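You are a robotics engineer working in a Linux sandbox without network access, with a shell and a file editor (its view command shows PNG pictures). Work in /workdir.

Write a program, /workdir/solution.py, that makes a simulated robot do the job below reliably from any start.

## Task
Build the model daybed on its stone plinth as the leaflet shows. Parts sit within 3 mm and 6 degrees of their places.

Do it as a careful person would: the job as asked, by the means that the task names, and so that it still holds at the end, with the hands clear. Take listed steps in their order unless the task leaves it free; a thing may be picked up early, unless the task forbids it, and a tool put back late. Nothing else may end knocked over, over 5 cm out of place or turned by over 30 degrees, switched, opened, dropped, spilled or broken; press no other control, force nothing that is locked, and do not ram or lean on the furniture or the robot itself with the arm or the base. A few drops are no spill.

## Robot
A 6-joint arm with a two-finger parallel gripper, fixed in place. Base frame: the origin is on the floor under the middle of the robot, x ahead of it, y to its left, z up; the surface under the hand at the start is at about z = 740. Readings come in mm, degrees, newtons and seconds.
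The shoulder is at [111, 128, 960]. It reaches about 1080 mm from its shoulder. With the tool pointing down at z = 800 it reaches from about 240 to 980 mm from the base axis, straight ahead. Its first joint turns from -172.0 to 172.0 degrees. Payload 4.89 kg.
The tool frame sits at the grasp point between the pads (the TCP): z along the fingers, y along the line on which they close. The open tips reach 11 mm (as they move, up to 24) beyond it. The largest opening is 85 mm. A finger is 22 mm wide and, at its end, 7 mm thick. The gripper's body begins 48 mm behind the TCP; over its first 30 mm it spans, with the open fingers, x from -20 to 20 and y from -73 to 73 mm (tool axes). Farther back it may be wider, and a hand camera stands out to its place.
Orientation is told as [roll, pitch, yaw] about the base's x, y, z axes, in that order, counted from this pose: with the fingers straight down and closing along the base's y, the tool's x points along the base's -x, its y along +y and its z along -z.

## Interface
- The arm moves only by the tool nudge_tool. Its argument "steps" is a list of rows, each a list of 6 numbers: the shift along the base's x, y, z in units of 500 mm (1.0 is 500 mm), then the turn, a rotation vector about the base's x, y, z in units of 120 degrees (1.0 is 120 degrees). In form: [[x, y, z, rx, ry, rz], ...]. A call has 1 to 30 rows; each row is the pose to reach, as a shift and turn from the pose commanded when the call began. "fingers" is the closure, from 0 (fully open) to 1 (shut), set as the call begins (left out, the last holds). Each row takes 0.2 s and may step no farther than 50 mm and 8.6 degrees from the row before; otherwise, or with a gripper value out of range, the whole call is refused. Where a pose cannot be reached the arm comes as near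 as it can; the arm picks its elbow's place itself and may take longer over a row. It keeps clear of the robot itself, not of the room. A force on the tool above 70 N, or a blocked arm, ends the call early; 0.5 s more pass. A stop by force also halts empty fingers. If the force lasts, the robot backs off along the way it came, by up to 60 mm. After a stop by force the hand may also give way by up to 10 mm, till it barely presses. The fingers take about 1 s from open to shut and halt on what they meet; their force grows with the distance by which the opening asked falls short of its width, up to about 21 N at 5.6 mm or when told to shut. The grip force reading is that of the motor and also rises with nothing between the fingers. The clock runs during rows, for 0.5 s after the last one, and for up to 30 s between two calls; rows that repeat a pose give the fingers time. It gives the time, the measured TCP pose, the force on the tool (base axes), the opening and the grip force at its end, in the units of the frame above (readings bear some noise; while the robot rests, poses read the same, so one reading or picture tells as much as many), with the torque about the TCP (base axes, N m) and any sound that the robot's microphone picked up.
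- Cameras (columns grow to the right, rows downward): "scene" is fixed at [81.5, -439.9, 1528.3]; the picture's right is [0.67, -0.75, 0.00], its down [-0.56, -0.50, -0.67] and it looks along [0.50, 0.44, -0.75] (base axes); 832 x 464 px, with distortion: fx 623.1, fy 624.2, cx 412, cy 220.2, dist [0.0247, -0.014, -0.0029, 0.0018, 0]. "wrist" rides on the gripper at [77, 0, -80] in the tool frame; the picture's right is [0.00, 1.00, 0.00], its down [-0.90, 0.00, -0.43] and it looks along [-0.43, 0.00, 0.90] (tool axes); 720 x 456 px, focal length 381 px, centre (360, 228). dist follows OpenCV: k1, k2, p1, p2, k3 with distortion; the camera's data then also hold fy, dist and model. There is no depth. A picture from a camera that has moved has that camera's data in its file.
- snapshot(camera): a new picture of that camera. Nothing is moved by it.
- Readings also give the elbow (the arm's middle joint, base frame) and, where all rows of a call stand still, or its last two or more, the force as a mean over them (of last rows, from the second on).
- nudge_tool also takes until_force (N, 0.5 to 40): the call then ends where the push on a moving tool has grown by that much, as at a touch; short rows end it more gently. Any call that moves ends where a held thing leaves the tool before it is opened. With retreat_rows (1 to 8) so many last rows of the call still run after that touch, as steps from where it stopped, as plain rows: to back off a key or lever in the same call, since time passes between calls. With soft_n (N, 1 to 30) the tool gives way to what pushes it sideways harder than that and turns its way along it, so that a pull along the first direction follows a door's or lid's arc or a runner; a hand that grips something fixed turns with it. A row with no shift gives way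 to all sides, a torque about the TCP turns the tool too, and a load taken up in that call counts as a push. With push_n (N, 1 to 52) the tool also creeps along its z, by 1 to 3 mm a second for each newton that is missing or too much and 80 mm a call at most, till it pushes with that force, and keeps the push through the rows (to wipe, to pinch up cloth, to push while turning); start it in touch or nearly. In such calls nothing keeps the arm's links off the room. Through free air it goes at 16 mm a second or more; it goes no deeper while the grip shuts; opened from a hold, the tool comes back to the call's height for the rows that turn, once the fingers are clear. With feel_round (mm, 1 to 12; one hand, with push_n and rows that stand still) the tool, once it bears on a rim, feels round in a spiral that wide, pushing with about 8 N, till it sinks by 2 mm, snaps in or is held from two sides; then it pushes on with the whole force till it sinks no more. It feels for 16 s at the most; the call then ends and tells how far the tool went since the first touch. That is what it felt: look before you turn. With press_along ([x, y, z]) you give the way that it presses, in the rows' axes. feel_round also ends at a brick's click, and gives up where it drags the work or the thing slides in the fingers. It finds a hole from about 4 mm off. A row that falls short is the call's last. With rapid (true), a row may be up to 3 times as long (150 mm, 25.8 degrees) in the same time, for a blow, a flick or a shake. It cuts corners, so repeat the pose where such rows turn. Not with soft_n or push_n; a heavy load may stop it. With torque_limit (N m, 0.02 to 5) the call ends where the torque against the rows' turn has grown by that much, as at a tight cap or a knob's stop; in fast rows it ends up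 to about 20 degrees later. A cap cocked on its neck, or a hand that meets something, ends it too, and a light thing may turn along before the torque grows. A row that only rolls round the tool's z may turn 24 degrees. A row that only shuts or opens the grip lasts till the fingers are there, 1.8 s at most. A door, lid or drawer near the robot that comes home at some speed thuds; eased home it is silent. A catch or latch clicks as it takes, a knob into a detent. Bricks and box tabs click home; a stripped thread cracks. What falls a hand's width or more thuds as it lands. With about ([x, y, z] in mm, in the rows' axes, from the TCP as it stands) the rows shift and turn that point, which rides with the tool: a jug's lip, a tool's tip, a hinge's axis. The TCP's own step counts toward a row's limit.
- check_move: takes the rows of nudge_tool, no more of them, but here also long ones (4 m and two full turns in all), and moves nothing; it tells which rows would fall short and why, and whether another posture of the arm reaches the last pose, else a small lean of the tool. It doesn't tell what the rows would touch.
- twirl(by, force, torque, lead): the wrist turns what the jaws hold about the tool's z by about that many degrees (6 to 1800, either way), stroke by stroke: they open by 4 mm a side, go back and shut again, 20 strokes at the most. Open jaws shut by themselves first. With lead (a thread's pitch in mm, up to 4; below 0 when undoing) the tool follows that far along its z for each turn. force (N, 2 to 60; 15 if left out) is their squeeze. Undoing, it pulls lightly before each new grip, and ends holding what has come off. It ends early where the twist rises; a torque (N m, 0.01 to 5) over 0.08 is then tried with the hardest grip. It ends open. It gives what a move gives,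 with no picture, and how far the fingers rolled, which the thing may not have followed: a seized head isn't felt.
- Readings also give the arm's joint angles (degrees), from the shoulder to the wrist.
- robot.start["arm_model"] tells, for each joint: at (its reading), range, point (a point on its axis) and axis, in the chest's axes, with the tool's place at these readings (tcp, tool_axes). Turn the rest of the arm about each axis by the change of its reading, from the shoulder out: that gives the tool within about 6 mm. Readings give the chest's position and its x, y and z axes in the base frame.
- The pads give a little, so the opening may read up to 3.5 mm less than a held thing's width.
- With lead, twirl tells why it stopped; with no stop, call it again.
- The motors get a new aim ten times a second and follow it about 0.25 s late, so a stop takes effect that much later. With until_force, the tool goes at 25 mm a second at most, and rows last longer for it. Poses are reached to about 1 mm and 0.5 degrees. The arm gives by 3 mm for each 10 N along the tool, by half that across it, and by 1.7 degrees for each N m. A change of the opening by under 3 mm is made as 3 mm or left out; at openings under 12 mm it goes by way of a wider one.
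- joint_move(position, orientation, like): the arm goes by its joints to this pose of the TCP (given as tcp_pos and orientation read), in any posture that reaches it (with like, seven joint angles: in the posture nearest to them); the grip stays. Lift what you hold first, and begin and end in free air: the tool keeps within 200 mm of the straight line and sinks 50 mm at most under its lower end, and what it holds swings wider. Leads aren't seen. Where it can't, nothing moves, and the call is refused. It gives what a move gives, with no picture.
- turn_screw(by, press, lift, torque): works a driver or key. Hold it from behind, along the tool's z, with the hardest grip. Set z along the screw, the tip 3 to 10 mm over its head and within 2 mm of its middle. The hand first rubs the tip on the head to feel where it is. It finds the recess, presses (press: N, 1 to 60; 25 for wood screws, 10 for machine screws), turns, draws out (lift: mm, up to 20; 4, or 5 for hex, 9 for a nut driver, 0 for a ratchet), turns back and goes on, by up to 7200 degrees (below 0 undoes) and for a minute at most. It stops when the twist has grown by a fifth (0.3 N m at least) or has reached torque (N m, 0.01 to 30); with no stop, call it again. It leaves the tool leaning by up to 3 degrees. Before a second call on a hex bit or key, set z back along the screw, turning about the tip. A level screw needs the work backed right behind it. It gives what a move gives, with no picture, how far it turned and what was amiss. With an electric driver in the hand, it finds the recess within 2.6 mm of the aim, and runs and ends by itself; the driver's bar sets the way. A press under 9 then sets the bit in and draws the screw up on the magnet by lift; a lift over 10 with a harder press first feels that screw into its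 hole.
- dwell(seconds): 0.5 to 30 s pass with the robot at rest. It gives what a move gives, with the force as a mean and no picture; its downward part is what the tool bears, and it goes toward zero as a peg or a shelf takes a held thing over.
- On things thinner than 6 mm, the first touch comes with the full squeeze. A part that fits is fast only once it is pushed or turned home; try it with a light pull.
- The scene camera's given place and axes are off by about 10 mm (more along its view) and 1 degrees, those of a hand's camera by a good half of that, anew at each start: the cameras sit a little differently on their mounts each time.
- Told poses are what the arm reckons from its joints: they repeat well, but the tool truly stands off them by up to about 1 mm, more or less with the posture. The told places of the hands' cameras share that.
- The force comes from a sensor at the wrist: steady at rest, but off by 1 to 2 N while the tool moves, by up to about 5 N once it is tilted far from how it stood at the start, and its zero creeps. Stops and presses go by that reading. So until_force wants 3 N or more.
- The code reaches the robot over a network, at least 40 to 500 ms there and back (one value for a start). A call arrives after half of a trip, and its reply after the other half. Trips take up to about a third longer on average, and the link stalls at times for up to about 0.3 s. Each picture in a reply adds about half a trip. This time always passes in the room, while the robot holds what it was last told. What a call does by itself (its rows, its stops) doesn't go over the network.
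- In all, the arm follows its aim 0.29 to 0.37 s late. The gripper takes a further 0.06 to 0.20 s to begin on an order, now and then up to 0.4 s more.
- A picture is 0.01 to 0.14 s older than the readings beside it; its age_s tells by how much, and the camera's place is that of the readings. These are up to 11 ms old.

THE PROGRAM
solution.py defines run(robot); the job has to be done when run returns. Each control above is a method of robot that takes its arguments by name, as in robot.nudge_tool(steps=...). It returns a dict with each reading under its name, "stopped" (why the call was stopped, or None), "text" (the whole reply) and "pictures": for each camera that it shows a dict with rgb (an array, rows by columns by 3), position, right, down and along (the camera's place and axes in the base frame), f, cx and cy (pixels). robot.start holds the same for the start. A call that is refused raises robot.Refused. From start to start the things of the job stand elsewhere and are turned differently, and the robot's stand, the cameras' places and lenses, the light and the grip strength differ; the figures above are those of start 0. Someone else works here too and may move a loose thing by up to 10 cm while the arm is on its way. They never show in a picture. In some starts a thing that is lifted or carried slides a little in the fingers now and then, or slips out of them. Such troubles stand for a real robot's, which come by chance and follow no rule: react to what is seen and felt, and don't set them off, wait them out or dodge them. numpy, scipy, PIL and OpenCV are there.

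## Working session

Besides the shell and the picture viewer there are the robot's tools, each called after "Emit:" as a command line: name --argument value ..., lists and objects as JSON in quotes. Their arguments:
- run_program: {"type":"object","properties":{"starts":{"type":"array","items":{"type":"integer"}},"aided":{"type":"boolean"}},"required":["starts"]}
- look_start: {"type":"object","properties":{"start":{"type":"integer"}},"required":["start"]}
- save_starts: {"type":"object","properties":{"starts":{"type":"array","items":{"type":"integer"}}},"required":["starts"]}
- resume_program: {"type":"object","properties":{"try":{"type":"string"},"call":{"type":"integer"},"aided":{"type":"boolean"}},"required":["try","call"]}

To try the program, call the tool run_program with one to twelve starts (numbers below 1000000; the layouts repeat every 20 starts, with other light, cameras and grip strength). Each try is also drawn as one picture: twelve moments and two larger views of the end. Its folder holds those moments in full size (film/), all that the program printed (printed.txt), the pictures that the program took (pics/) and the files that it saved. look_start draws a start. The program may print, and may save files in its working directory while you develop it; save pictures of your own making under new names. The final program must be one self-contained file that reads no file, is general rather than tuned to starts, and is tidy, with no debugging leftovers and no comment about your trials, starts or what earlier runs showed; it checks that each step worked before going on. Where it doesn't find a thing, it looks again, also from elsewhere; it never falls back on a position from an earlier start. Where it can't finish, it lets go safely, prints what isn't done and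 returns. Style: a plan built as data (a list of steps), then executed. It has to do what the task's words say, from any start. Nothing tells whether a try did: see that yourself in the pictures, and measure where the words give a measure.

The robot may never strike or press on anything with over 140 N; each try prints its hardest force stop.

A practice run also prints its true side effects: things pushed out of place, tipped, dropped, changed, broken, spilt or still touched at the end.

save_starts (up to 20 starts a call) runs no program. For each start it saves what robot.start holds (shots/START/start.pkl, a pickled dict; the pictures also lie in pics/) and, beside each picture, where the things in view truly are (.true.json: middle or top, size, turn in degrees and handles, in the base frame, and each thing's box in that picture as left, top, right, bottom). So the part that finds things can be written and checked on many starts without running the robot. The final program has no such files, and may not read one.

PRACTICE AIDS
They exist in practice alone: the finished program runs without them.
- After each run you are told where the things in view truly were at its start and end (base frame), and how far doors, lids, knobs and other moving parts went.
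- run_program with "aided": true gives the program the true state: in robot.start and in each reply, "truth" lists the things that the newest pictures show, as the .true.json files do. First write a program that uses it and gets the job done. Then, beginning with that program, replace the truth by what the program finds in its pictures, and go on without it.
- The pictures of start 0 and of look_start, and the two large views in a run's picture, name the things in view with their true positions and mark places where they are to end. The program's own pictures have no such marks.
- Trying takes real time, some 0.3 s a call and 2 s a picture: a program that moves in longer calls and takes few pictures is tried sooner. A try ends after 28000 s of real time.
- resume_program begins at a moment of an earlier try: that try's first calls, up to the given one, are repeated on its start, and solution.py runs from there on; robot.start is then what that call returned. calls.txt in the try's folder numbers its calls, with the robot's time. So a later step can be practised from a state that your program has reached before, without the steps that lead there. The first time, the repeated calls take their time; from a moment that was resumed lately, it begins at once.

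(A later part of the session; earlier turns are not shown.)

View /workdir/w/m0.png

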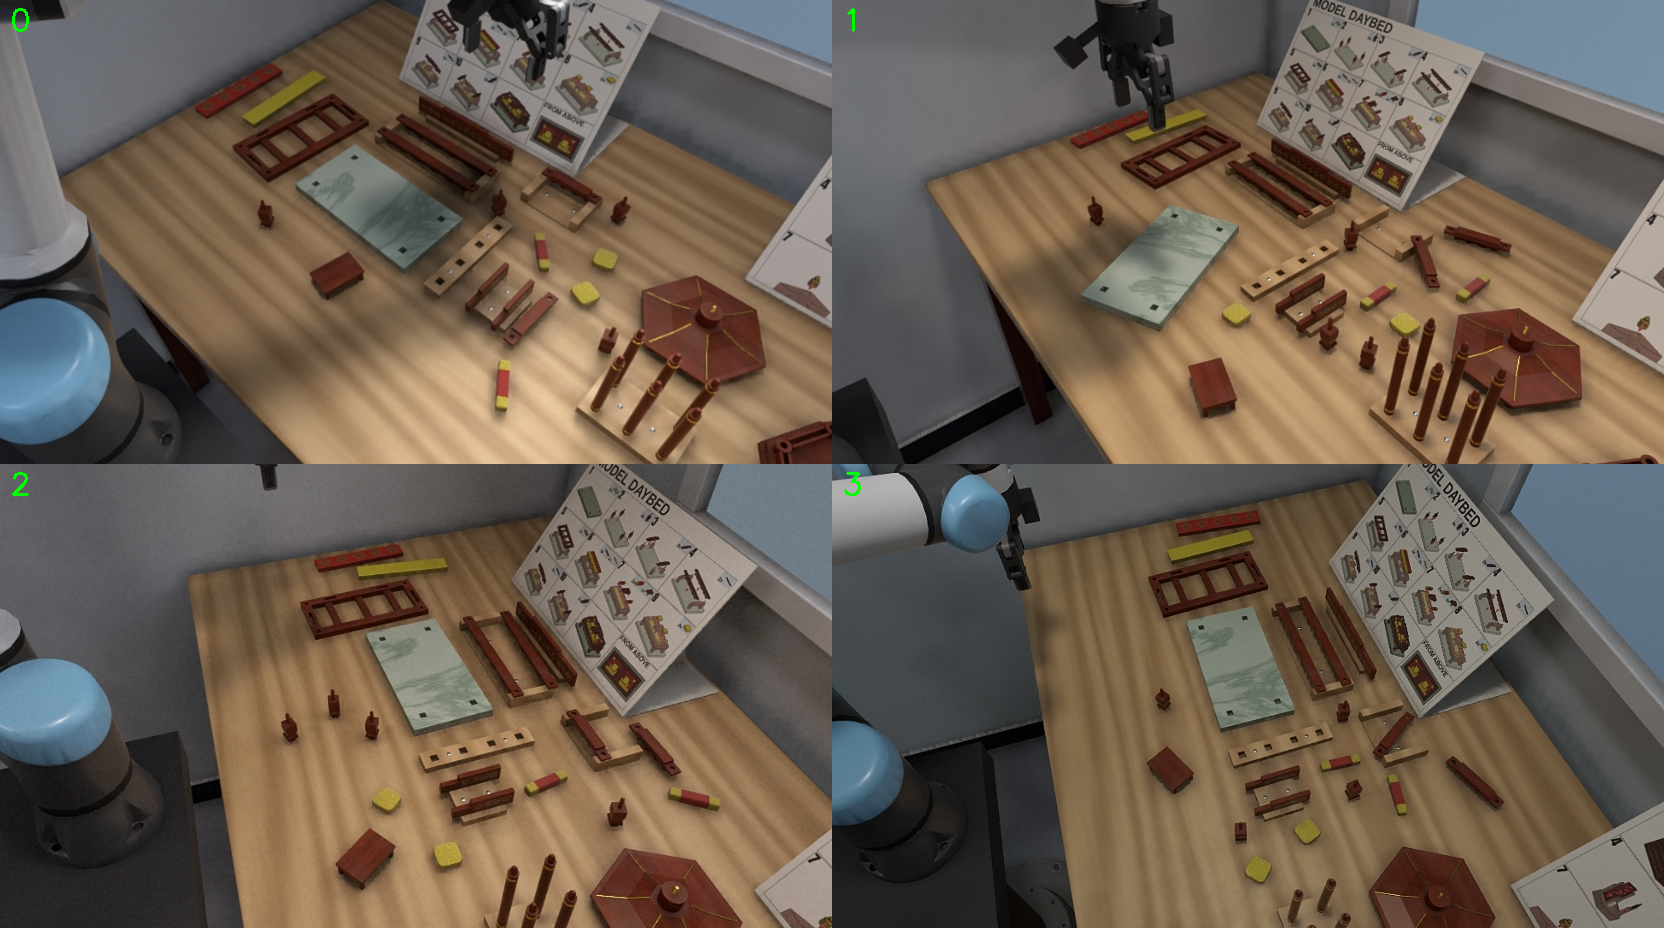

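View /workdir/w/m1.png

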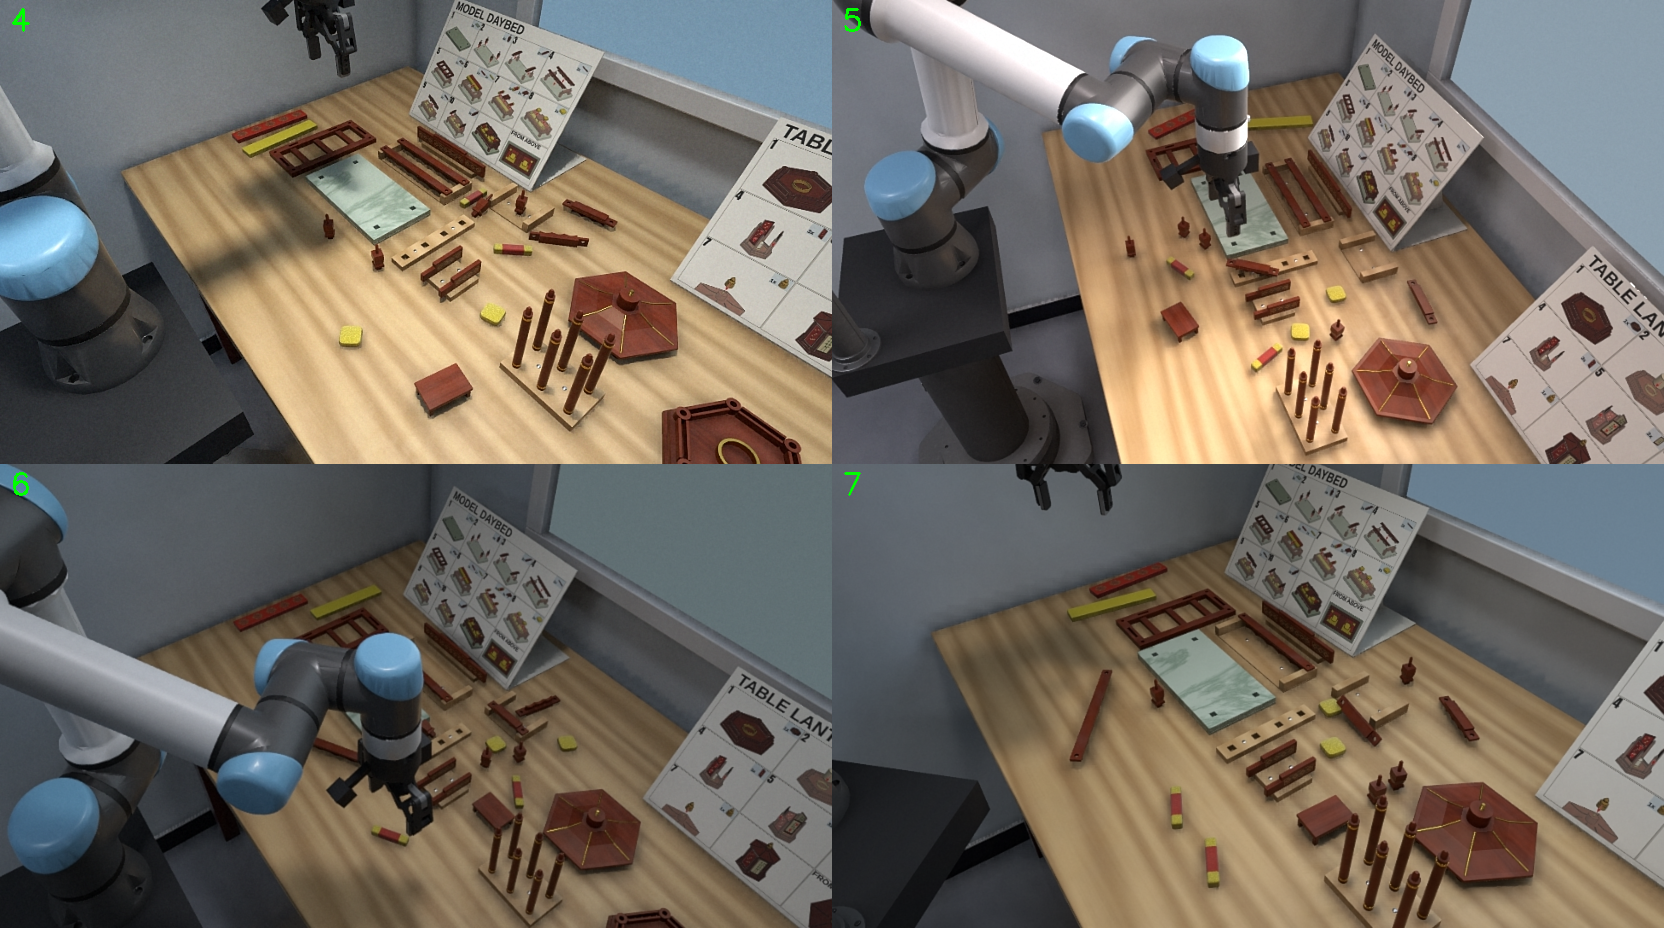

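View /workdir/w/m2.png

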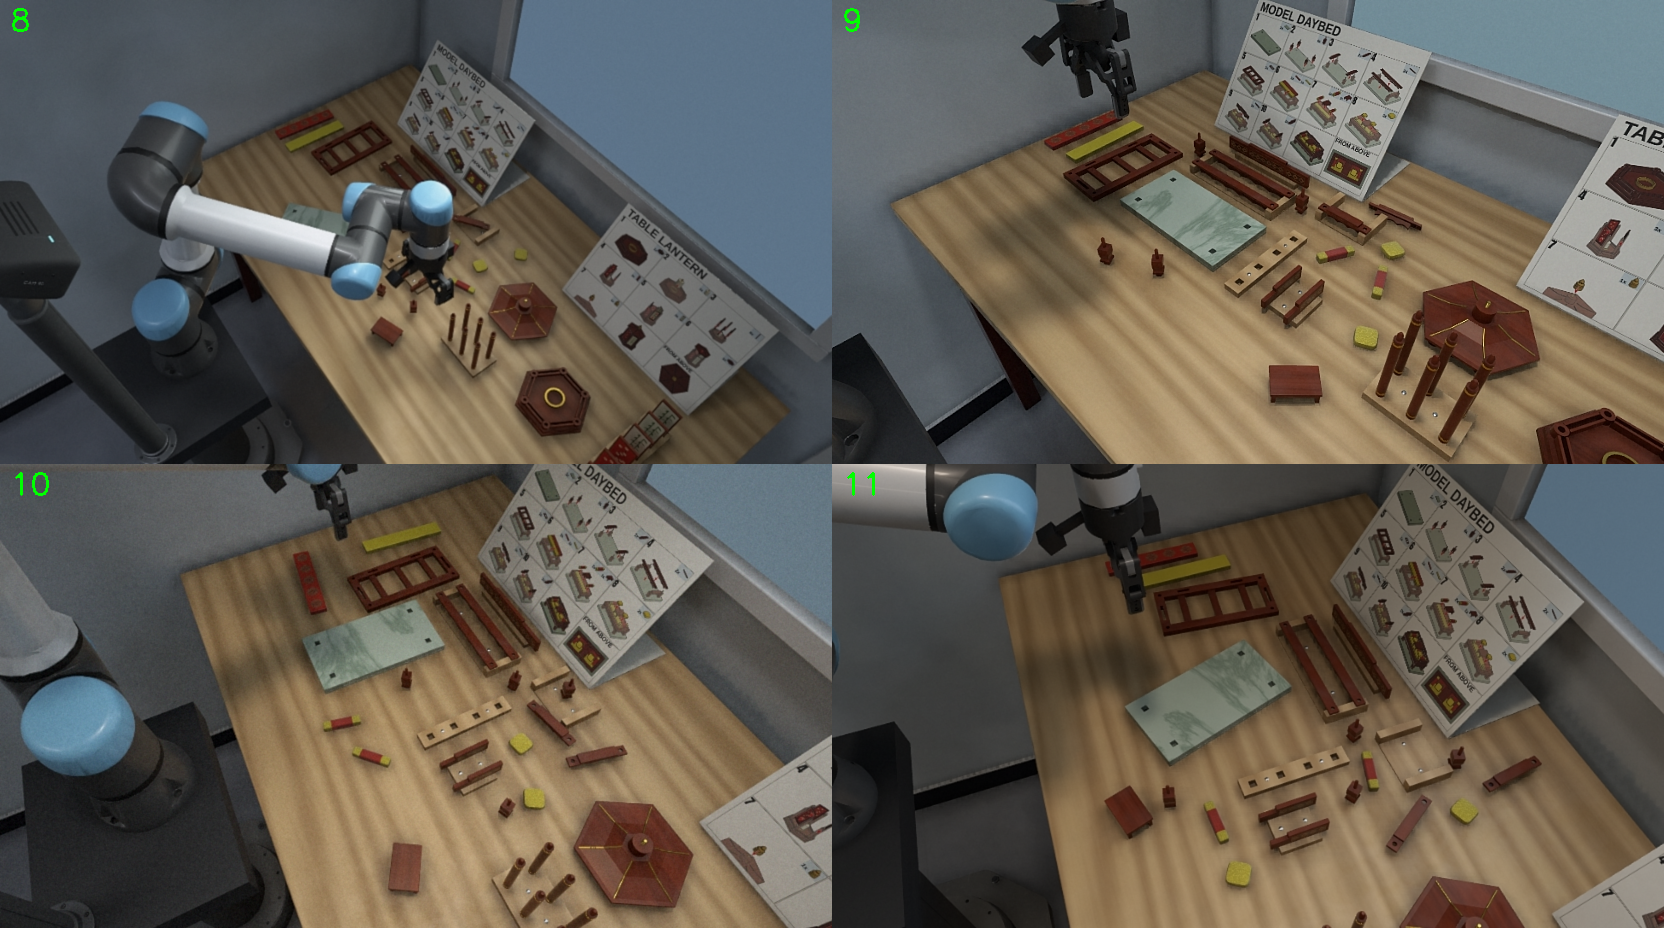

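View /workdir/w/m3.png

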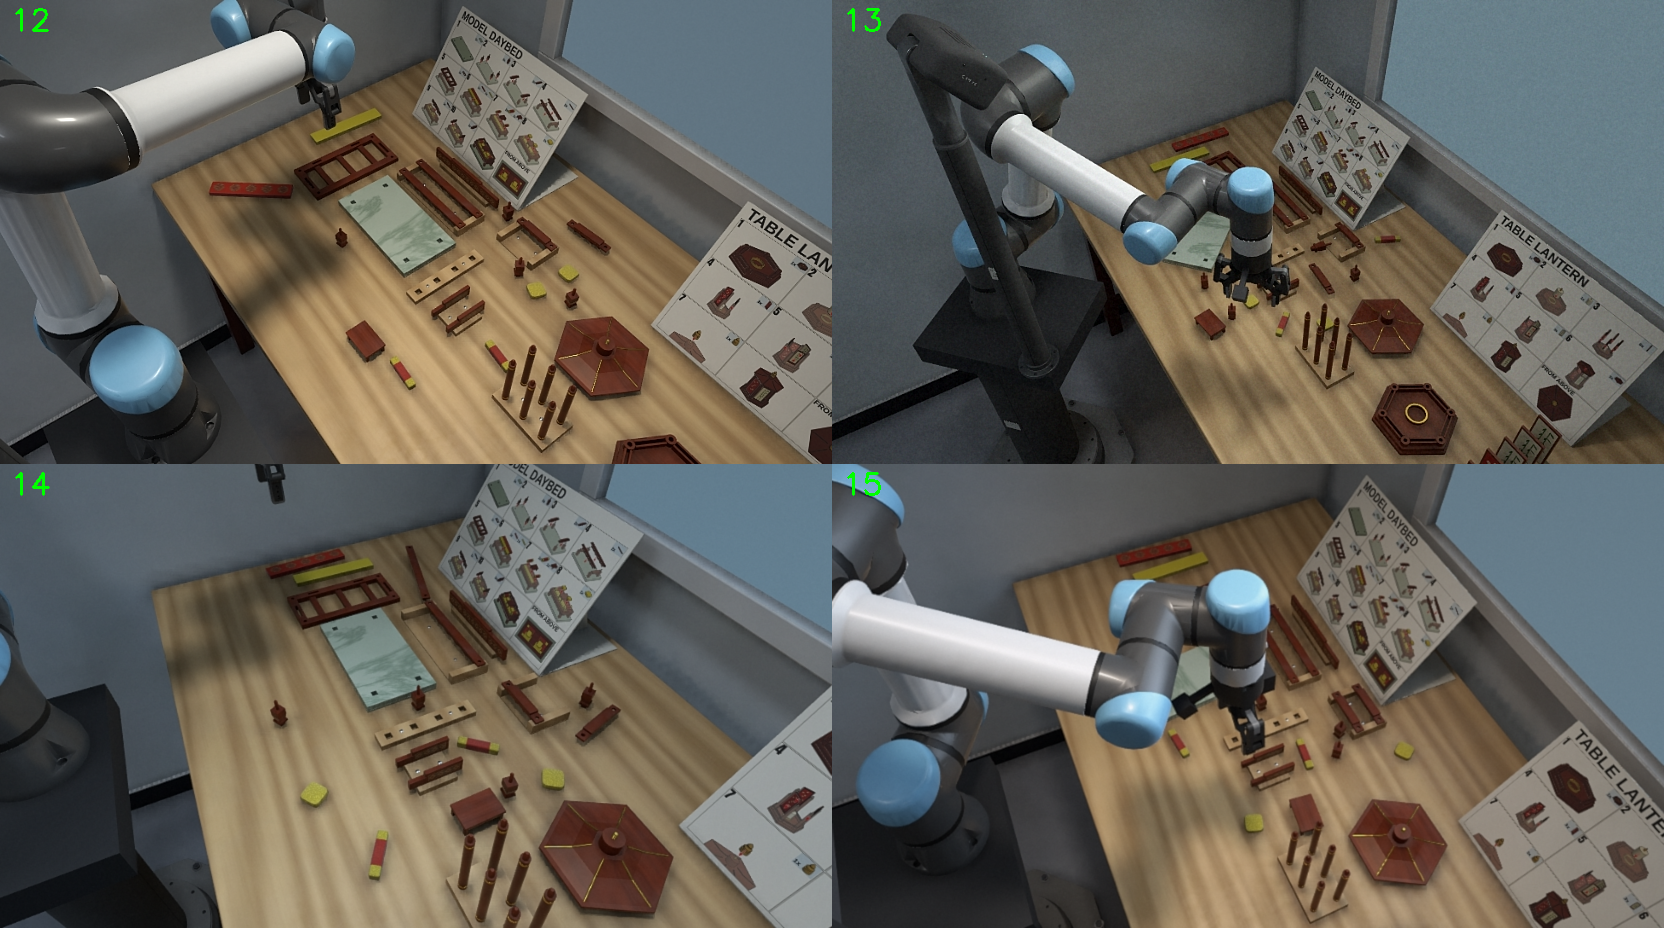

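View /workdir/w/m4.png

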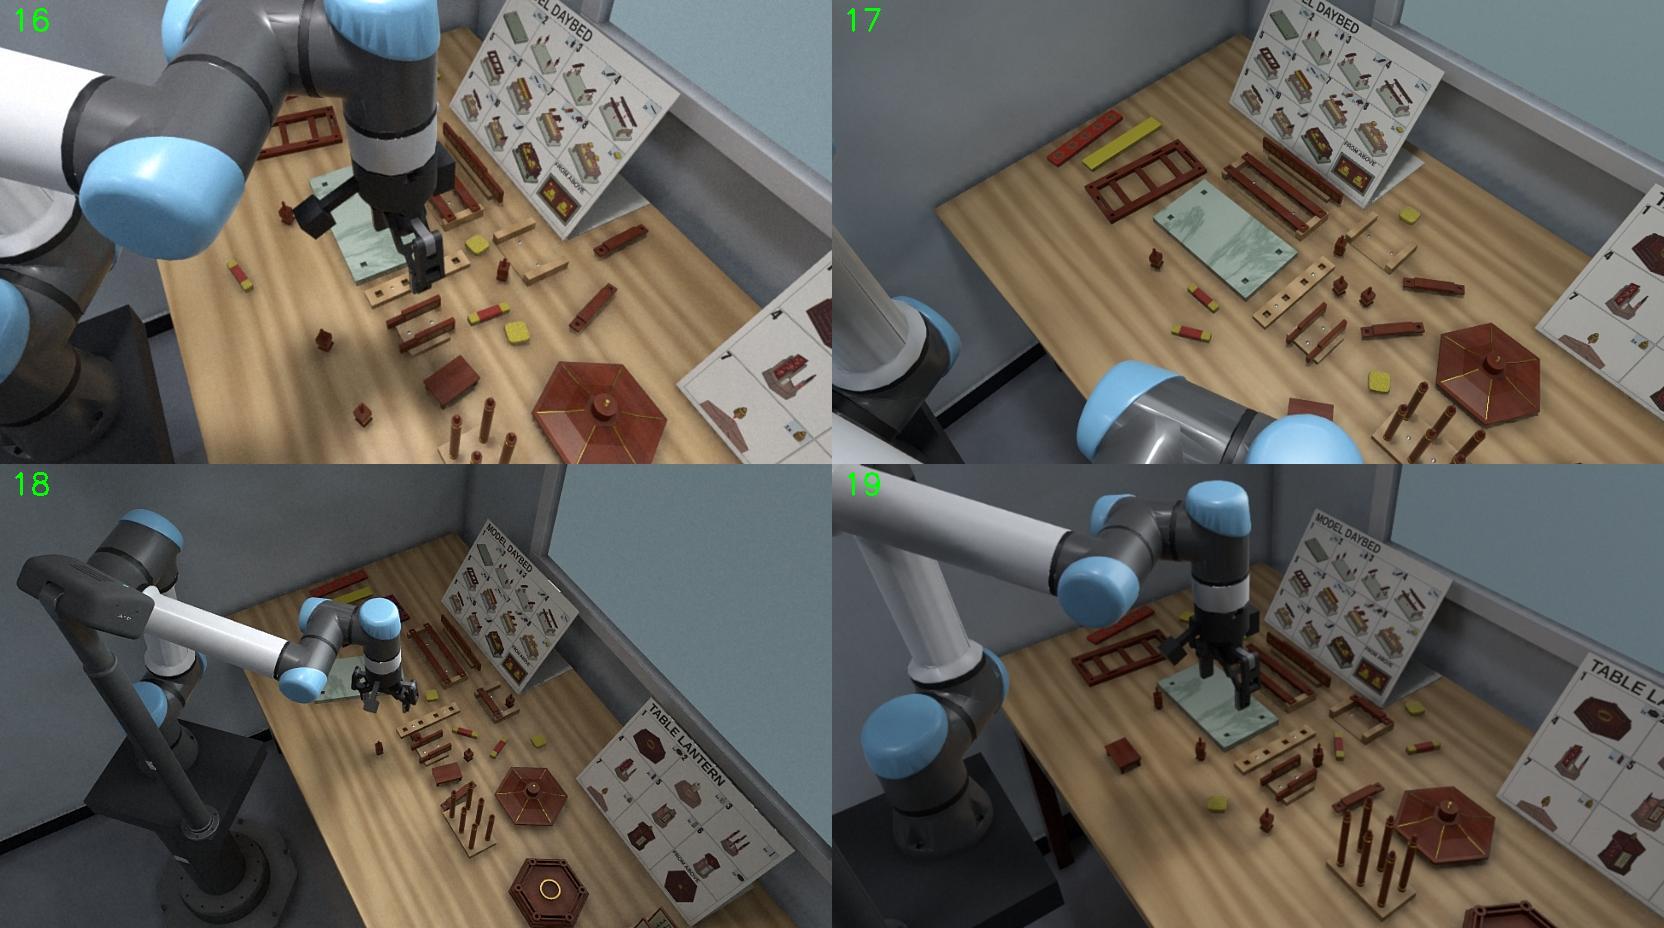

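```bash
cd /workdir; python3 - <<'E'
import json
for s in range(20):
    t=json.load(open(f'shots/{s}/pics/000_scene.true.json'))['things']
    o=[]
    for x in t:
        if x['name']=='stone plinth' or x['tilt']!=0 or (x['foot_top_z'][0]!=740 and 'rest' not in x['name'] and not (x['name']=='long apron' and x['foot_top_z'][0]==745)) or ('rest' in x['name'] and x['foot_top_z'][0]!=742) or (x['name']=='long apron' and x['foot_top_z'][0]!=745):
            o.append(f"{x['name']} {[int(v) for v in x['centre']]} y{x['yaw']:.0f} t{x['tilt']} z{x['foot_top_z'][0]:.0f}")
    print(s,len(t),' | '.join(o))
names=set()
for s in range(20):
  for c in('scene','wrist'):
    for x in json.load(open(f'shots/{s}/pics/000_{c}.true.json'))['things']: names.add((x['name'],tuple(x['size'])))
print(names)
E
```

```text
0 16 stone plinth [574, 81, 748] y-91 t0 z740 | short apron [815, -142, 761] y-90 t0 z750
1 16 stone plinth [596, 139, 748] y26 t0 z740 | short apron [916, -129, 756] y-125 t9 z737
2 16 stone plinth [578, 191, 748] y-89 t0 z740 | short apron [765, -42, 761] y-90 t0 z750 | long apron [771, 182, 753] y-94 t1 z739
3 16 stone plinth [626, 185, 748] y-92 t0 z740 | short apron [838, -49, 754] y-149 t0 z743
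4 16 stone plinth [576, 97, 748] y-91 t0 z740 | model leg [781, -151, 773] y-158 t0 z743 | model leg [732, -94, 757] y2 t65 z736 | short apron [778, -248, 749] y129 t90 z740
5 16 stone plinth [681, -12, 748] y-90 t0 z740 | short apron [647, -201, 763] y-35 t0 z752
6 16 stone plinth [675, 146, 748] y-92 t0 z740 | model leg [716, 2, 755] y100 t72 z737 | short apron [865, -92, 761] y-90 t0 z750 | short apron [952, -97, 753] y-9 t177 z739 | long apron [523, 76, 751] y-61 t0 z740
7 16 stone plinth [508, -461, 748] y-135 t0 z740 | long apron [369, -300, 751] y-173 t0 z740 | short apron [433, -749, 754] y39 t53 z733
8 16 stone plinth [525, 137, 748] y130 t0 z740 | short apron [758, 10, 751] y-7 t180 z740 | short apron [878, -81, 757] y129 t7 z741
9 16 stone plinth [685, 33, 748] y-90 t0 z740 | short apron [865, -192, 761] y-90 t0 z750 | short apron [952, -249, 748] y-85 t63 z735
10 16 stone plinth [518, 143, 748] y178 t0 z740 | model leg [795, -138, 773] y68 t0 z743
11 16 stone plinth [663, 35, 748] y17 t0 z740
12 16 stone plinth [646, 180, 748] y-91 t0 z740 | short apron [865, -42, 761] y-90 t0 z750
13 16 stone plinth [440, -386, 748] y-2 t0 z740 | model leg [466, -715, 749] y-146 t90 z740 | short apron [511, -783, 761] y-135 t0 z750
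14 16 stone plinth [633, 52, 748] y-90 t0 z740 | short apron [815, -192, 761] y-90 t0 z750 | long apron [836, 273, 751] y-106 t0 z740
15 16 stone plinth [612, 182, 748] y-175 t0 z740 | short apron [865, -42, 761] y-90 t0 z750 | short apron [915, -42, 761] y-90 t0 z750
16 16 stone plinth [572, 163, 748] y-92 t0 z740
17 16 stone plinth [733, 28, 748] y-88 t0 z740
18 16 stone plinth [467, -364, 748] y-64 t0 z740 | model leg [312, -587, 764] y-35 t45 z736 | model leg [494, -801, 773] y-30 t0 z743 | short apron [476, -747, 761] y-135 t0 z750
19 16 stone plinth [628, 35, 748] y-90 t0 z740 | short apron [865, -192, 761] y-90 t0 z750
{('model backrest', (220.0, 8.0, 45.0)), ('model leg', (18.0, 18.0, 61.0)), ('model cushion', (36.0, 36.0, 14.0)), ('stone plinth', (260.0, 140.0, 16.0)), ('long apron', (226.0, 18.0, 22.0)), ('model bolster', (16.0, 70.0, 15.0)), ('model armrest', (94.0, 8.0, 36.0)), ('yellow model pad', (193.0, 37.0, 12.0)), ('seat frame', (230.0, 112.0, 12.0)), ('red model pad', (193.0, 37.0, 12.0)), ('short apron', (108.0, 18.0, 22.0))}
```

```bash
cd /workdir; cat > w/base.py <<'E'
import numpy as np, cv2, time
from scipy.spatial.transform import Rotation as Rot
R0=np.diag([-1.0,1.0,-1.0])
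def rpy2R(o): return Rot.from_euler('xyz',o,degrees=True).as_matrix()@R0
def Rz(a): return Rot.from_euler('z',a,degrees=True).as_matrix()
def Ry(a): return Rot.from_euler('y',a,degrees=True).as_matrix()
def Rx(a): return Rot.from_euler('x',a,degrees=True).as_matrix()
class Arm:
    def __init__(s,robot):
        s.r=robot; s.last=robot.start
        s.p=np.array(s.last['tcp_pos'],float); s.R=rpy2R(s.last['orientation'])
    def go(s,p,R=None,step=45,**kw):
        R=s.R if R is None else R
        p=np.array(p,float)
        d=p-s.p; rv=Rot.from_matrix(R@s.R.T).as_rotvec(degrees=True)
        n=int(max(1,np.ceil(np.linalg.norm(d)/step),np.ceil(np.linalg.norm(rv)/8)))
        while n>0:
            m=min(n,30)
            rows=[list(d*(i+1)/n/500)+list(rv*(i+1)/n/120) for i in range(m)]
            s.last=s.r.nudge_tool(steps=[[float(v) for v in r] for r in rows],**kw)
            s.p=s.p+d*m/n; s.R=Rot.from_rotvec(rv*m/n,degrees=True).as_matrix()@s.R
            d=d*(1-m/n); rv=rv*(1-m/n); n-=m
            if s.last['stopped']:
                s.p=np.array(s.last['tcp_pos'],float); s.R=rpy2R(s.last['orientation']); break
        return s.last
    def cam_at(s,pos,along,downhint):
        a=np.array(along,float); a/=np.linalg.norm(a)
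        d=np.array(downhint,float); d-=a*(d@a); d/=np.linalg.norm(d)
        r=np.cross(d,a)
        C=np.array([[0,1,0],[-0.9028,0,-0.43],[-0.43,0,0.9028]]).T
        R=np.array([r,d,a]).T@np.linalg.inv(C)
        R=Rot.from_matrix(R).as_matrix()
        return np.array(pos)-R@np.array([77,0,-80.]),R
E
cat w/base.py > solution.py; cat >> solution.py <<'E'
def run(robot):
    A=Arm(robot)
    t=time.time()
    r=A.go([700,83,1050],R0)
    print(r['text'],r['pictures'].keys(),time.time()-t, r.keys())
    for (y,x,z) in [(83,760,1000),(0,800,960),(160,800,960),(0,770,900),(160,770,900),(83,785,930)]:
        r=A.go([x,y,z],Ry(-25)@R0)
        t=time.time()
        s=robot.snapshot(camera='wrist')
        print(r['tcp_pos'],r['orientation'],r['stopped'],time.time()-t,r['t'],s['t'])
    print(s['text'])
E
```

```text
(no output)
```

Emit:
run_program --starts '[0]'

```text
start 0: the program crashed; ended at 4 s after 3 calls; force stops 0; side effects: none; picture: runs/003_start0/film.png
truly, at the start (base frame, mm): stone plinth middle [574.0, 81.0, 748.0], turned -91.0 degrees; model leg middle [697.0, -79.0, 770.0], turned 59.0 degrees; model leg middle [596.0, -344.0, 770.0], turned -73.0 degrees; model leg middle [818.0, -234.0, 770.0], turned -10.0 degrees; model leg middle [423.0, 185.0, 770.0], turned -143.0 degrees; short apron middle [561.0, -242.0, 751.0], turned -1.0 degrees; long apron middle [700.0, 83.0, 756.0], turned -90.0 degrees; short apron middle [815.0, -142.0, 761.0], turned -90.0 degrees; long apron middle [750.0, 83.0, 756.0], turned -90.0 degrees; seat frame middle [604.0, 307.0, 746.0], turned -5.0 degrees; yellow model pad middle [653.0, 415.0, 746.0], turned 3.0 degrees; red model pad middle [608.0, 500.0, 746.0], turned 1.0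 degrees; model backrest middle [805.0, 83.0, 764.0], turned -90.0 degrees; model armrest middle [555.0, -166.0, 760.0], turned 0.0 degrees; model armrest middle [555.0, -212.0, 760.0], turned 0.0 degrees; model bolster middle [676.0, -182.0, 747.0], turned -48.0 degrees
truly, at the end (base frame, mm): stone plinth middle [574.0, 81.0, 748.0], turned -91.0 degrees; model leg middle [697.0, -79.0, 770.0], turned 59.0 degrees; model leg middle [596.0, -344.0, 770.0], turned -73.0 degrees; model leg middle [818.0, -234.0, 770.0], turned -10.0 degrees; model leg middle [423.0, 185.0, 770.0], turned -143.0 degrees; short apron middle [561.0, -242.0, 751.0], turned -1.0 degrees; long apron middle [700.0, 83.0, 756.0], turned -90.0 degrees; short apron middle [815.0, -142.0, 761.0], turned -90.0 degrees; long apron middle [750.0, 83.0, 756.0], turned -90.0 degrees; seat frame middle [604.0, 307.0, 746.0], turned -5.0 degrees; yellow model pad middle [653.0, 415.0, 746.0], turned 3.0 degrees; red model pad middle [608.0, 500.0, 746.0], turned 1.0 degrees; model backrest middle [805.0, 83.0, 764.0], turned -90.0 degrees; model armrest middle [555.0, -166.0, 760.0], turned 0.0 degrees; model armrest middle [555.0, -212.0, 760.0], turned 0.0 degrees; model bolster middle [676.0, -182.0, 747.0], turned -48.0 degrees
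t: 1.9
tcp_pos: [700.2, 83.4, 1050.1]
orientation: [-0.2, 0.1, 0.0]
force: [0.5, -1.3, 0.8]
wrist_torque: [0.19, 0.07, 0.0]
finger_gap: 85.3
gripper_force: 0.2
joint angles: [-4.5, 20.0, 0.0, 79.8, 99.8, 90.2, -4.5]
elbow: [206.1, -4.1, 1359.1]
joints allow a turn about the tool's z of: [180.0, -170.0]
chest position: [-0.1, 0.2, 960.0]
chest axes: [[1.0, 0.0001, 0.0], [-0.0001, 1.0, 0.0], [0.0, 0.0, 1.0]] dict_keys([]) 0.5209493637084961 dict_keys(['stopped', 'text', 't', 'tcp_pos', 'orientation', 'force', 'wrist_torque', 'finger_gap', 'gripper_force', 'joint angles', 'elbow', "joints allow a turn about the tool's z of", 'chest position', 'chest axes', 'pictures'])
Traceback (most recent call last):
  File "solution.py", line 43, in run
    print(r['tcp_pos'],r['orientation'],r['stopped'],time.time()-t,r['t'],s['t'])
                                                                          ~^^^^^
KeyError: 't'
```

```bash
cd /workdir; cat w/base.py > solution.py; cat >> solution.py <<'E'
def run(robot):
    A=Arm(robot)
    t=time.time()
    r=A.go([700,83,1050],R0)
    for (y,x,z) in [(83,760,1000),(0,800,960),(160,800,960),(0,770,900),(160,770,900),(83,785,930)]:
        r=A.go([x,y,z],Ry(-25)@R0)
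        t=time.time()
        s=robot.snapshot(camera='wrist')
        print(r['tcp_pos'],r['orientation'],r['stopped'],time.time()-t,r['t'])
    print(s['text'],s.keys())
E
```

```text
(no output)
```

Emit:
run_program --starts '[0]'

```text
start 0: the program ran to its end; ended at 15 s after 13 calls; force stops 0; side effects: none; picture: runs/004_start0/film.png
truly, at the start (base frame, mm): stone plinth middle [574.0, 81.0, 748.0], turned -91.0 degrees; model leg middle [697.0, -79.0, 770.0], turned 59.0 degrees; model leg middle [596.0, -344.0, 770.0], turned -73.0 degrees; model leg middle [818.0, -234.0, 770.0], turned -10.0 degrees; model leg middle [423.0, 185.0, 770.0], turned -143.0 degrees; short apron middle [561.0, -242.0, 751.0], turned -1.0 degrees; long apron middle [700.0, 83.0, 756.0], turned -90.0 degrees; short apron middle [815.0, -142.0, 761.0], turned -90.0 degrees; long apron middle [750.0, 83.0, 756.0], turned -90.0 degrees; seat frame middle [604.0, 307.0, 746.0], turned -5.0 degrees; yellow model pad middle [653.0, 415.0, 746.0], turned 3.0 degrees; red model pad middle [608.0, 500.0, 746.0], turned 1.0 degrees; model backrest middle [805.0, 83.0, 764.0], turned -90.0 degrees; model armrest middle [555.0, -166.0, 760.0], turned 0.0 degrees; model armrest middle [555.0, -212.0, 760.0], turned 0.0 degrees; model bolster middle [676.0, -182.0, 747.0], turned -48.0 degrees
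truly, at the end (base frame, mm): stone plinth middle [574.0, 81.0, 748.0], turned -91.0 degrees; model leg middle [697.0, -79.0, 770.0], turned 59.0 degrees; model leg middle [596.0, -344.0, 770.0], turned -73.0 degrees; model leg middle [818.0, -234.0, 770.0], turned -10.0 degrees; model leg middle [423.0, 185.0, 770.0], turned -143.0 degrees; short apron middle [561.0, -242.0, 751.0], turned -1.0 degrees; long apron middle [700.0, 83.0, 756.0], turned -90.0 degrees; short apron middle [815.0, -142.0, 761.0], turned -90.0 degrees; long apron middle [750.0, 83.0, 756.0], turned -90.0 degrees; seat frame middle [604.0, 307.0, 746.0], turned -5.0 degrees; yellow model pad middle [653.0, 415.0, 746.0], turned 3.0 degrees; red model pad middle [608.0, 500.0, 746.0], turned 1.0 degrees; model backrest middle [805.0, 83.0, 764.0], turned -90.0 degrees; model armrest middle [555.0, -166.0, 760.0], turned 0.0 degrees; model armrest middle [555.0, -212.0, 760.0], turned 0.0 degrees; model bolster middle [676.0, -182.0, 747.0], turned -48.0 degrees
[760.1, 83.1, 1000.4] [0.2, -24.8, 0.0] None 0.5340406894683838 3.7
[800.2, -0.4, 960.5] [0.3, -24.8, 0.0] None 0.7266037464141846 5.8
[800.5, 160.3, 960.0] [0.0, -24.8, -0.1] None 0.4223973751068115 8.1
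[770.4, -0.3, 899.9] [0.3, -24.9, 0.0] None 0.45424389839172363 10.5
[770.1, 159.9, 900.0] [0.0, -24.8, -0.1] None 0.6267156600952148 12.8
[785.0, 82.5, 930.0] [0.3, -24.8, 0.0] None 0.43586111068725586 14.7
taken dict_keys(['stopped', 'text', 'taken', 'pictures'])
```

```bash
cd /workdir; ls -R runs/004_start0; cat runs/004_start0/calls.txt; python3 - <<'E'
import cv2,glob,numpy as np
f=sorted(glob.glob('runs/004_start0/pics/*wrist.png'))
ims=[cv2.imread(x)[::-1,::-1] for x in f[-6:]]
cv2.imwrite('w/a.png',np.vstack([np.hstack(ims[i:i+2]) for i in (0,2,4)]))
E
```

```text
runs/004_start0:
calls.txt
film
film.png
pics
printed.txt
solution.py

runs/004_start0/film:
00_0s.png
01_0s.png
02_6s.png
03_6s.png
04_6s.png
05_6s.png
06_13s.png
07_13s.png
08_13s.png
09_13s.png
10_15s.png
11_15s.png

runs/004_start0/pics:
000_scene.json
000_scene.png
000_wrist.json
000_wrist.png
003_wrist.json
003_wrist.png
006_wrist.json
006_wrist.png
008_wrist.json
008_wrist.png
010_wrist.json
010_wrist.png
013_wrist.json
013_wrist.png
015_wrist.json
015_wrist.png
1 1.9 s nudge_tool
2 3.7 s nudge_tool
3 4.1 s snapshot
4 5.8 s nudge_tool
5 6.2 s snapshot
6 8.1 s nudge_tool
7 8.5 s snapshot
8 10.5 s nudge_tool
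9 10.8 s snapshot
10 12.8 s nudge_tool
11 13.1 s snapshot
12 14.7 s nudge_tool
13 15.1 s snapshot
```

View /workdir/w/a.png

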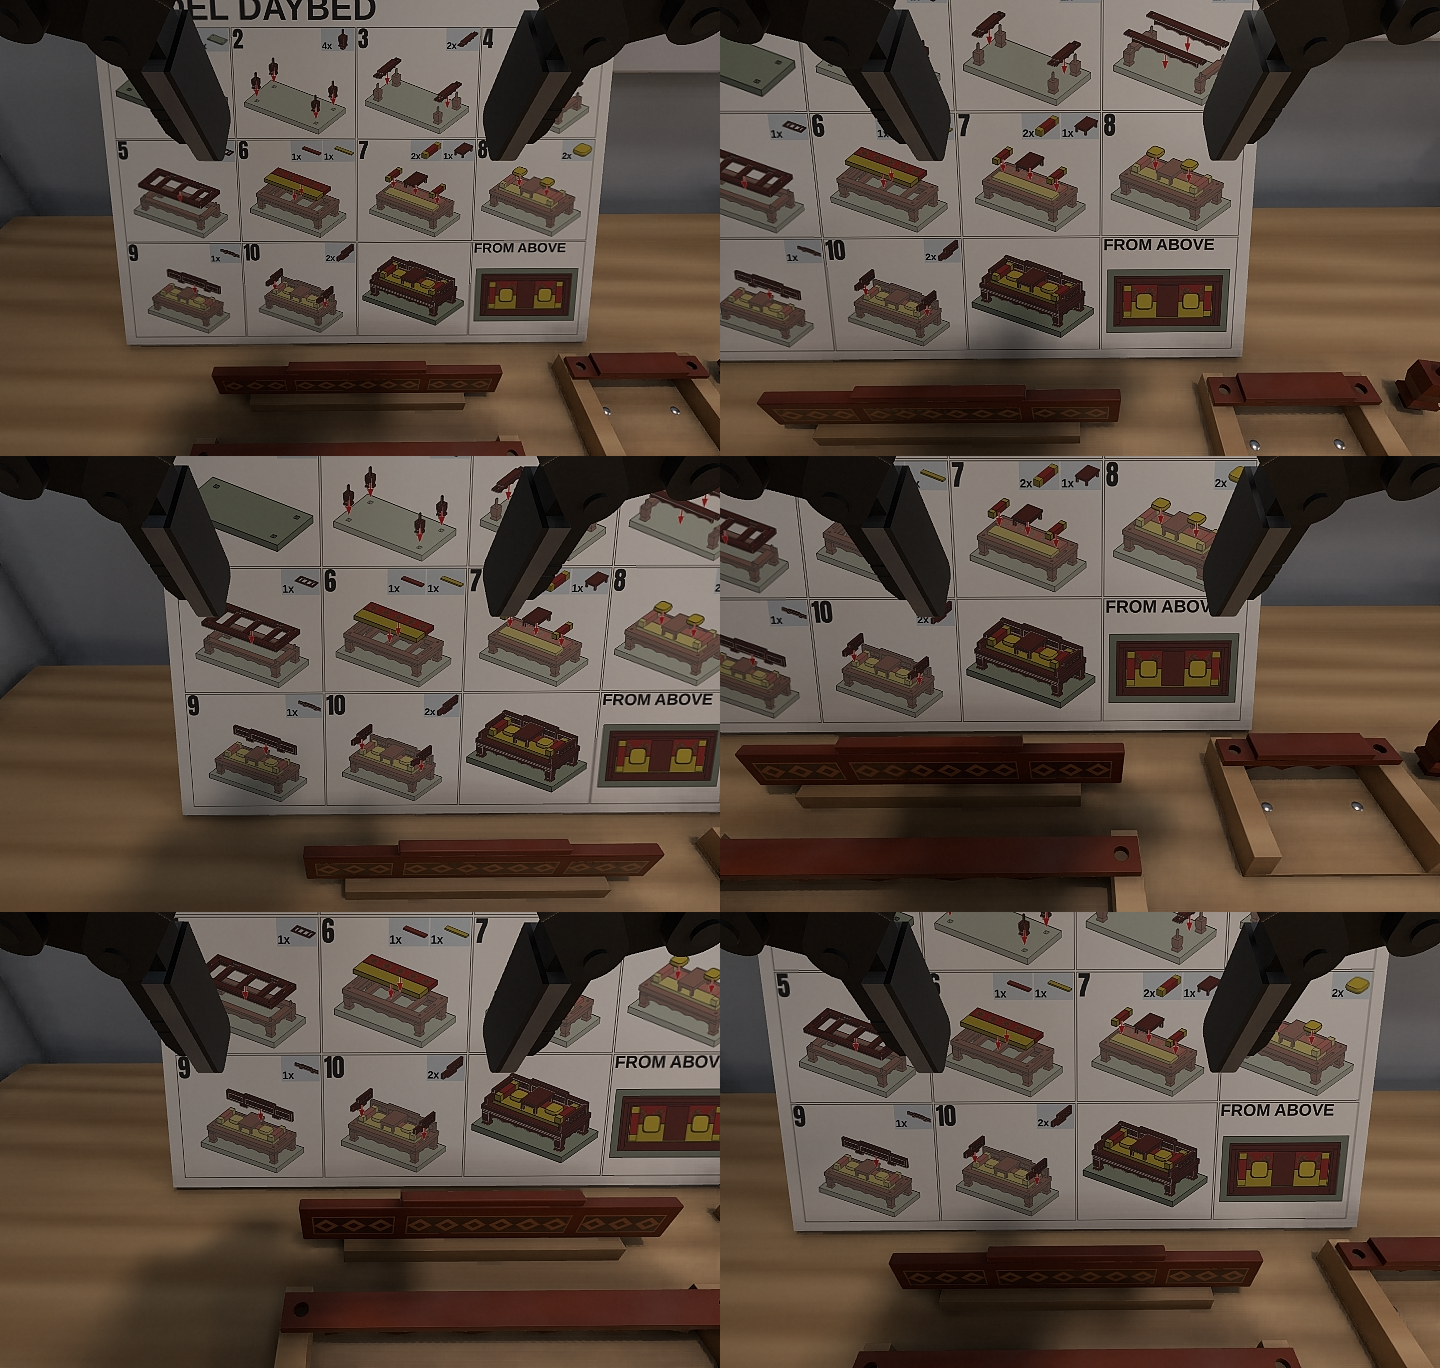

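```bash
cd /workdir; cat > w/geo.py <<'E'
import numpy as np, json, cv2
def load(p):
    c=json.load(open(p.replace('.png','.json')))
    c={k:(np.array(v) if isinstance(v,list) else v) for k,v in c.items()}
    c['bgr']=cv2.imread(p); c['rgb']=c['bgr'][:,:,::-1].copy(); return c
def ray(c,u,v):
    d=c['along']+c['right']*(u-c['cx'])/c['f']+c['down']*(v-c['cy'])/c.get('fy',c['f'])
    return d/np.linalg.norm(d)
def onz(c,u,v,z):
    d=ray(c,u,v); return c['position']+d*(z-c['position'][2])/d[2]
def tri(obs):
    A=np.zeros((3,3));b=np.zeros(3)
    for c,u,v in obs:
        d=ray(c,u,v);M=np.eye(3)-np.outer(d,d);A+=M;b+=M@c['position']
    return np.linalg.solve(A,b)
def proj(c,P):
    P=np.atleast_2d(P)-c['position']; z=P@c['along']
    return np.c_[c['cx']+c['f']*(P@c['right'])/z,c['cy']+c['f']*(P@c['down'])/z]
E
python3 - <<'E'
import sys; sys.path.insert(0,'w')
from geo import *
import glob
f=sorted(glob.glob('runs/004_start0/pics/*wrist.png'))[-6:]
C=[load(x) for x in f]
def P(i,u,v): 
    u-=720*(i%2); v-=456*(i//2); return (C[i],719-u,455-v)
print('bl',tri([P(0,128,345),P(2,183,814),P(4,173,1187),P(5,794,1230)]))
print('br',tri([P(0,585,340),P(1,1242,355),P(3,1252,727),P(5,1358,1226)]))
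print('fa_tl',tri([P(0,477,268),P(1,1107,269),P(3,1109,633),P(5,1223,1136)]))
print('fa_br',tri([P(0,573,320),P(1,1225,332),P(3,1234,702),P(5,1342,1201)]))
print('3',tri([P(0,357,31),P(3,1102,513)]))
E
```

```text
bl [856.20355663 293.26431181 736.12534273]
br [ 858.88118453 -124.87500132  737.42810405]
fa_tl [892.95794579 -21.28017216 796.07533136]
fa_br [ 868.04246308 -110.80718254  754.2743331 ]
3 [-821.03008578   78.58024972 1359.46169482]
```

View /workdir/runs/004_start0/film.png

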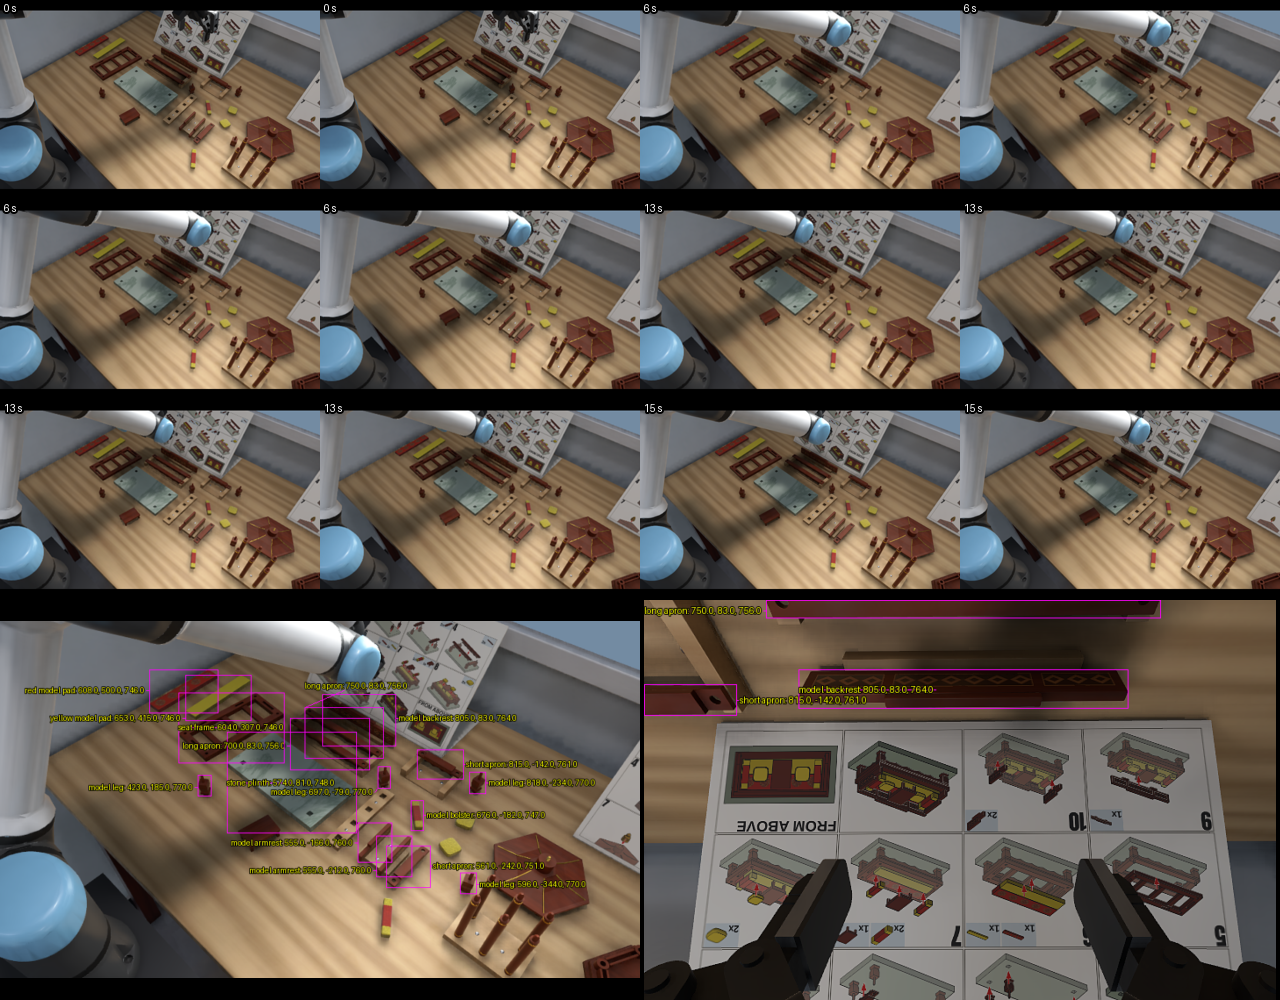

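```bash
cd /workdir; cat w/base.py > solution.py; cat >> solution.py <<'E'
def run(robot):
    A=Arm(robot)
    r=A.go([700,83,1050],R0)
    n=np.array([-0.866,0,0.5]); up=np.array([0.5,0,0.866])
    def panel(col,row,d=140):
        c=np.array([857,0,738.])+up*(45+row*88)+np.array([0,237-101*col,0])
        p,R=A.cam_at(c+n*d+up*0,-n,up)
        r=A.go(p+n*30,R); r=A.go(p,R)
        print(col,row,r['tcp_pos'],r['orientation'],r['stopped'])
        robot.snapshot(camera='wrist')
    for c,r in [(3,0),(2,0),(1,0),(0,0),(0,1),(1,1),(2,1),(3,1),(3,2),(2,2),(1,2)]: panel(c,r)
    A.go([700,83,1000],R0)
    def view(c,d,az,el):
        a=np.array([np.cos(np.radians(az))*np.cos(np.radians(el)),np.sin(np.radians(az))*np.cos(np.radians(el)),-np.sin(np.radians(el))])
        p,R=A.cam_at(np.array(c)-a*d,a,[np.cos(np.radians(az)),np.sin(np.radians(az)),1])
        A.go(p+[0,0,60],R); r=A.go(p,R)
        print(c,r['tcp_pos'],r['orientation'],r['stopped'])
        robot.snapshot(camera='wrist')
        A.go(p+[0,0,60],R)
    view([423,185,770],150,0,35)
    view([423,185,770],150,53,30)
    view([604,307,752],220,90,89)
    view([604,307,752],200,90,55)
    view([574,81,756],250,0,89)
    view([555,-190,760],170,90,40)
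    view([561,-242,751],160,90,35)
    view([430,-40,760],170,0,35)
    view([630,457,750],220,90,70)
    view([725,83,760],210,0,45)
E
```

```text
(no output)
```

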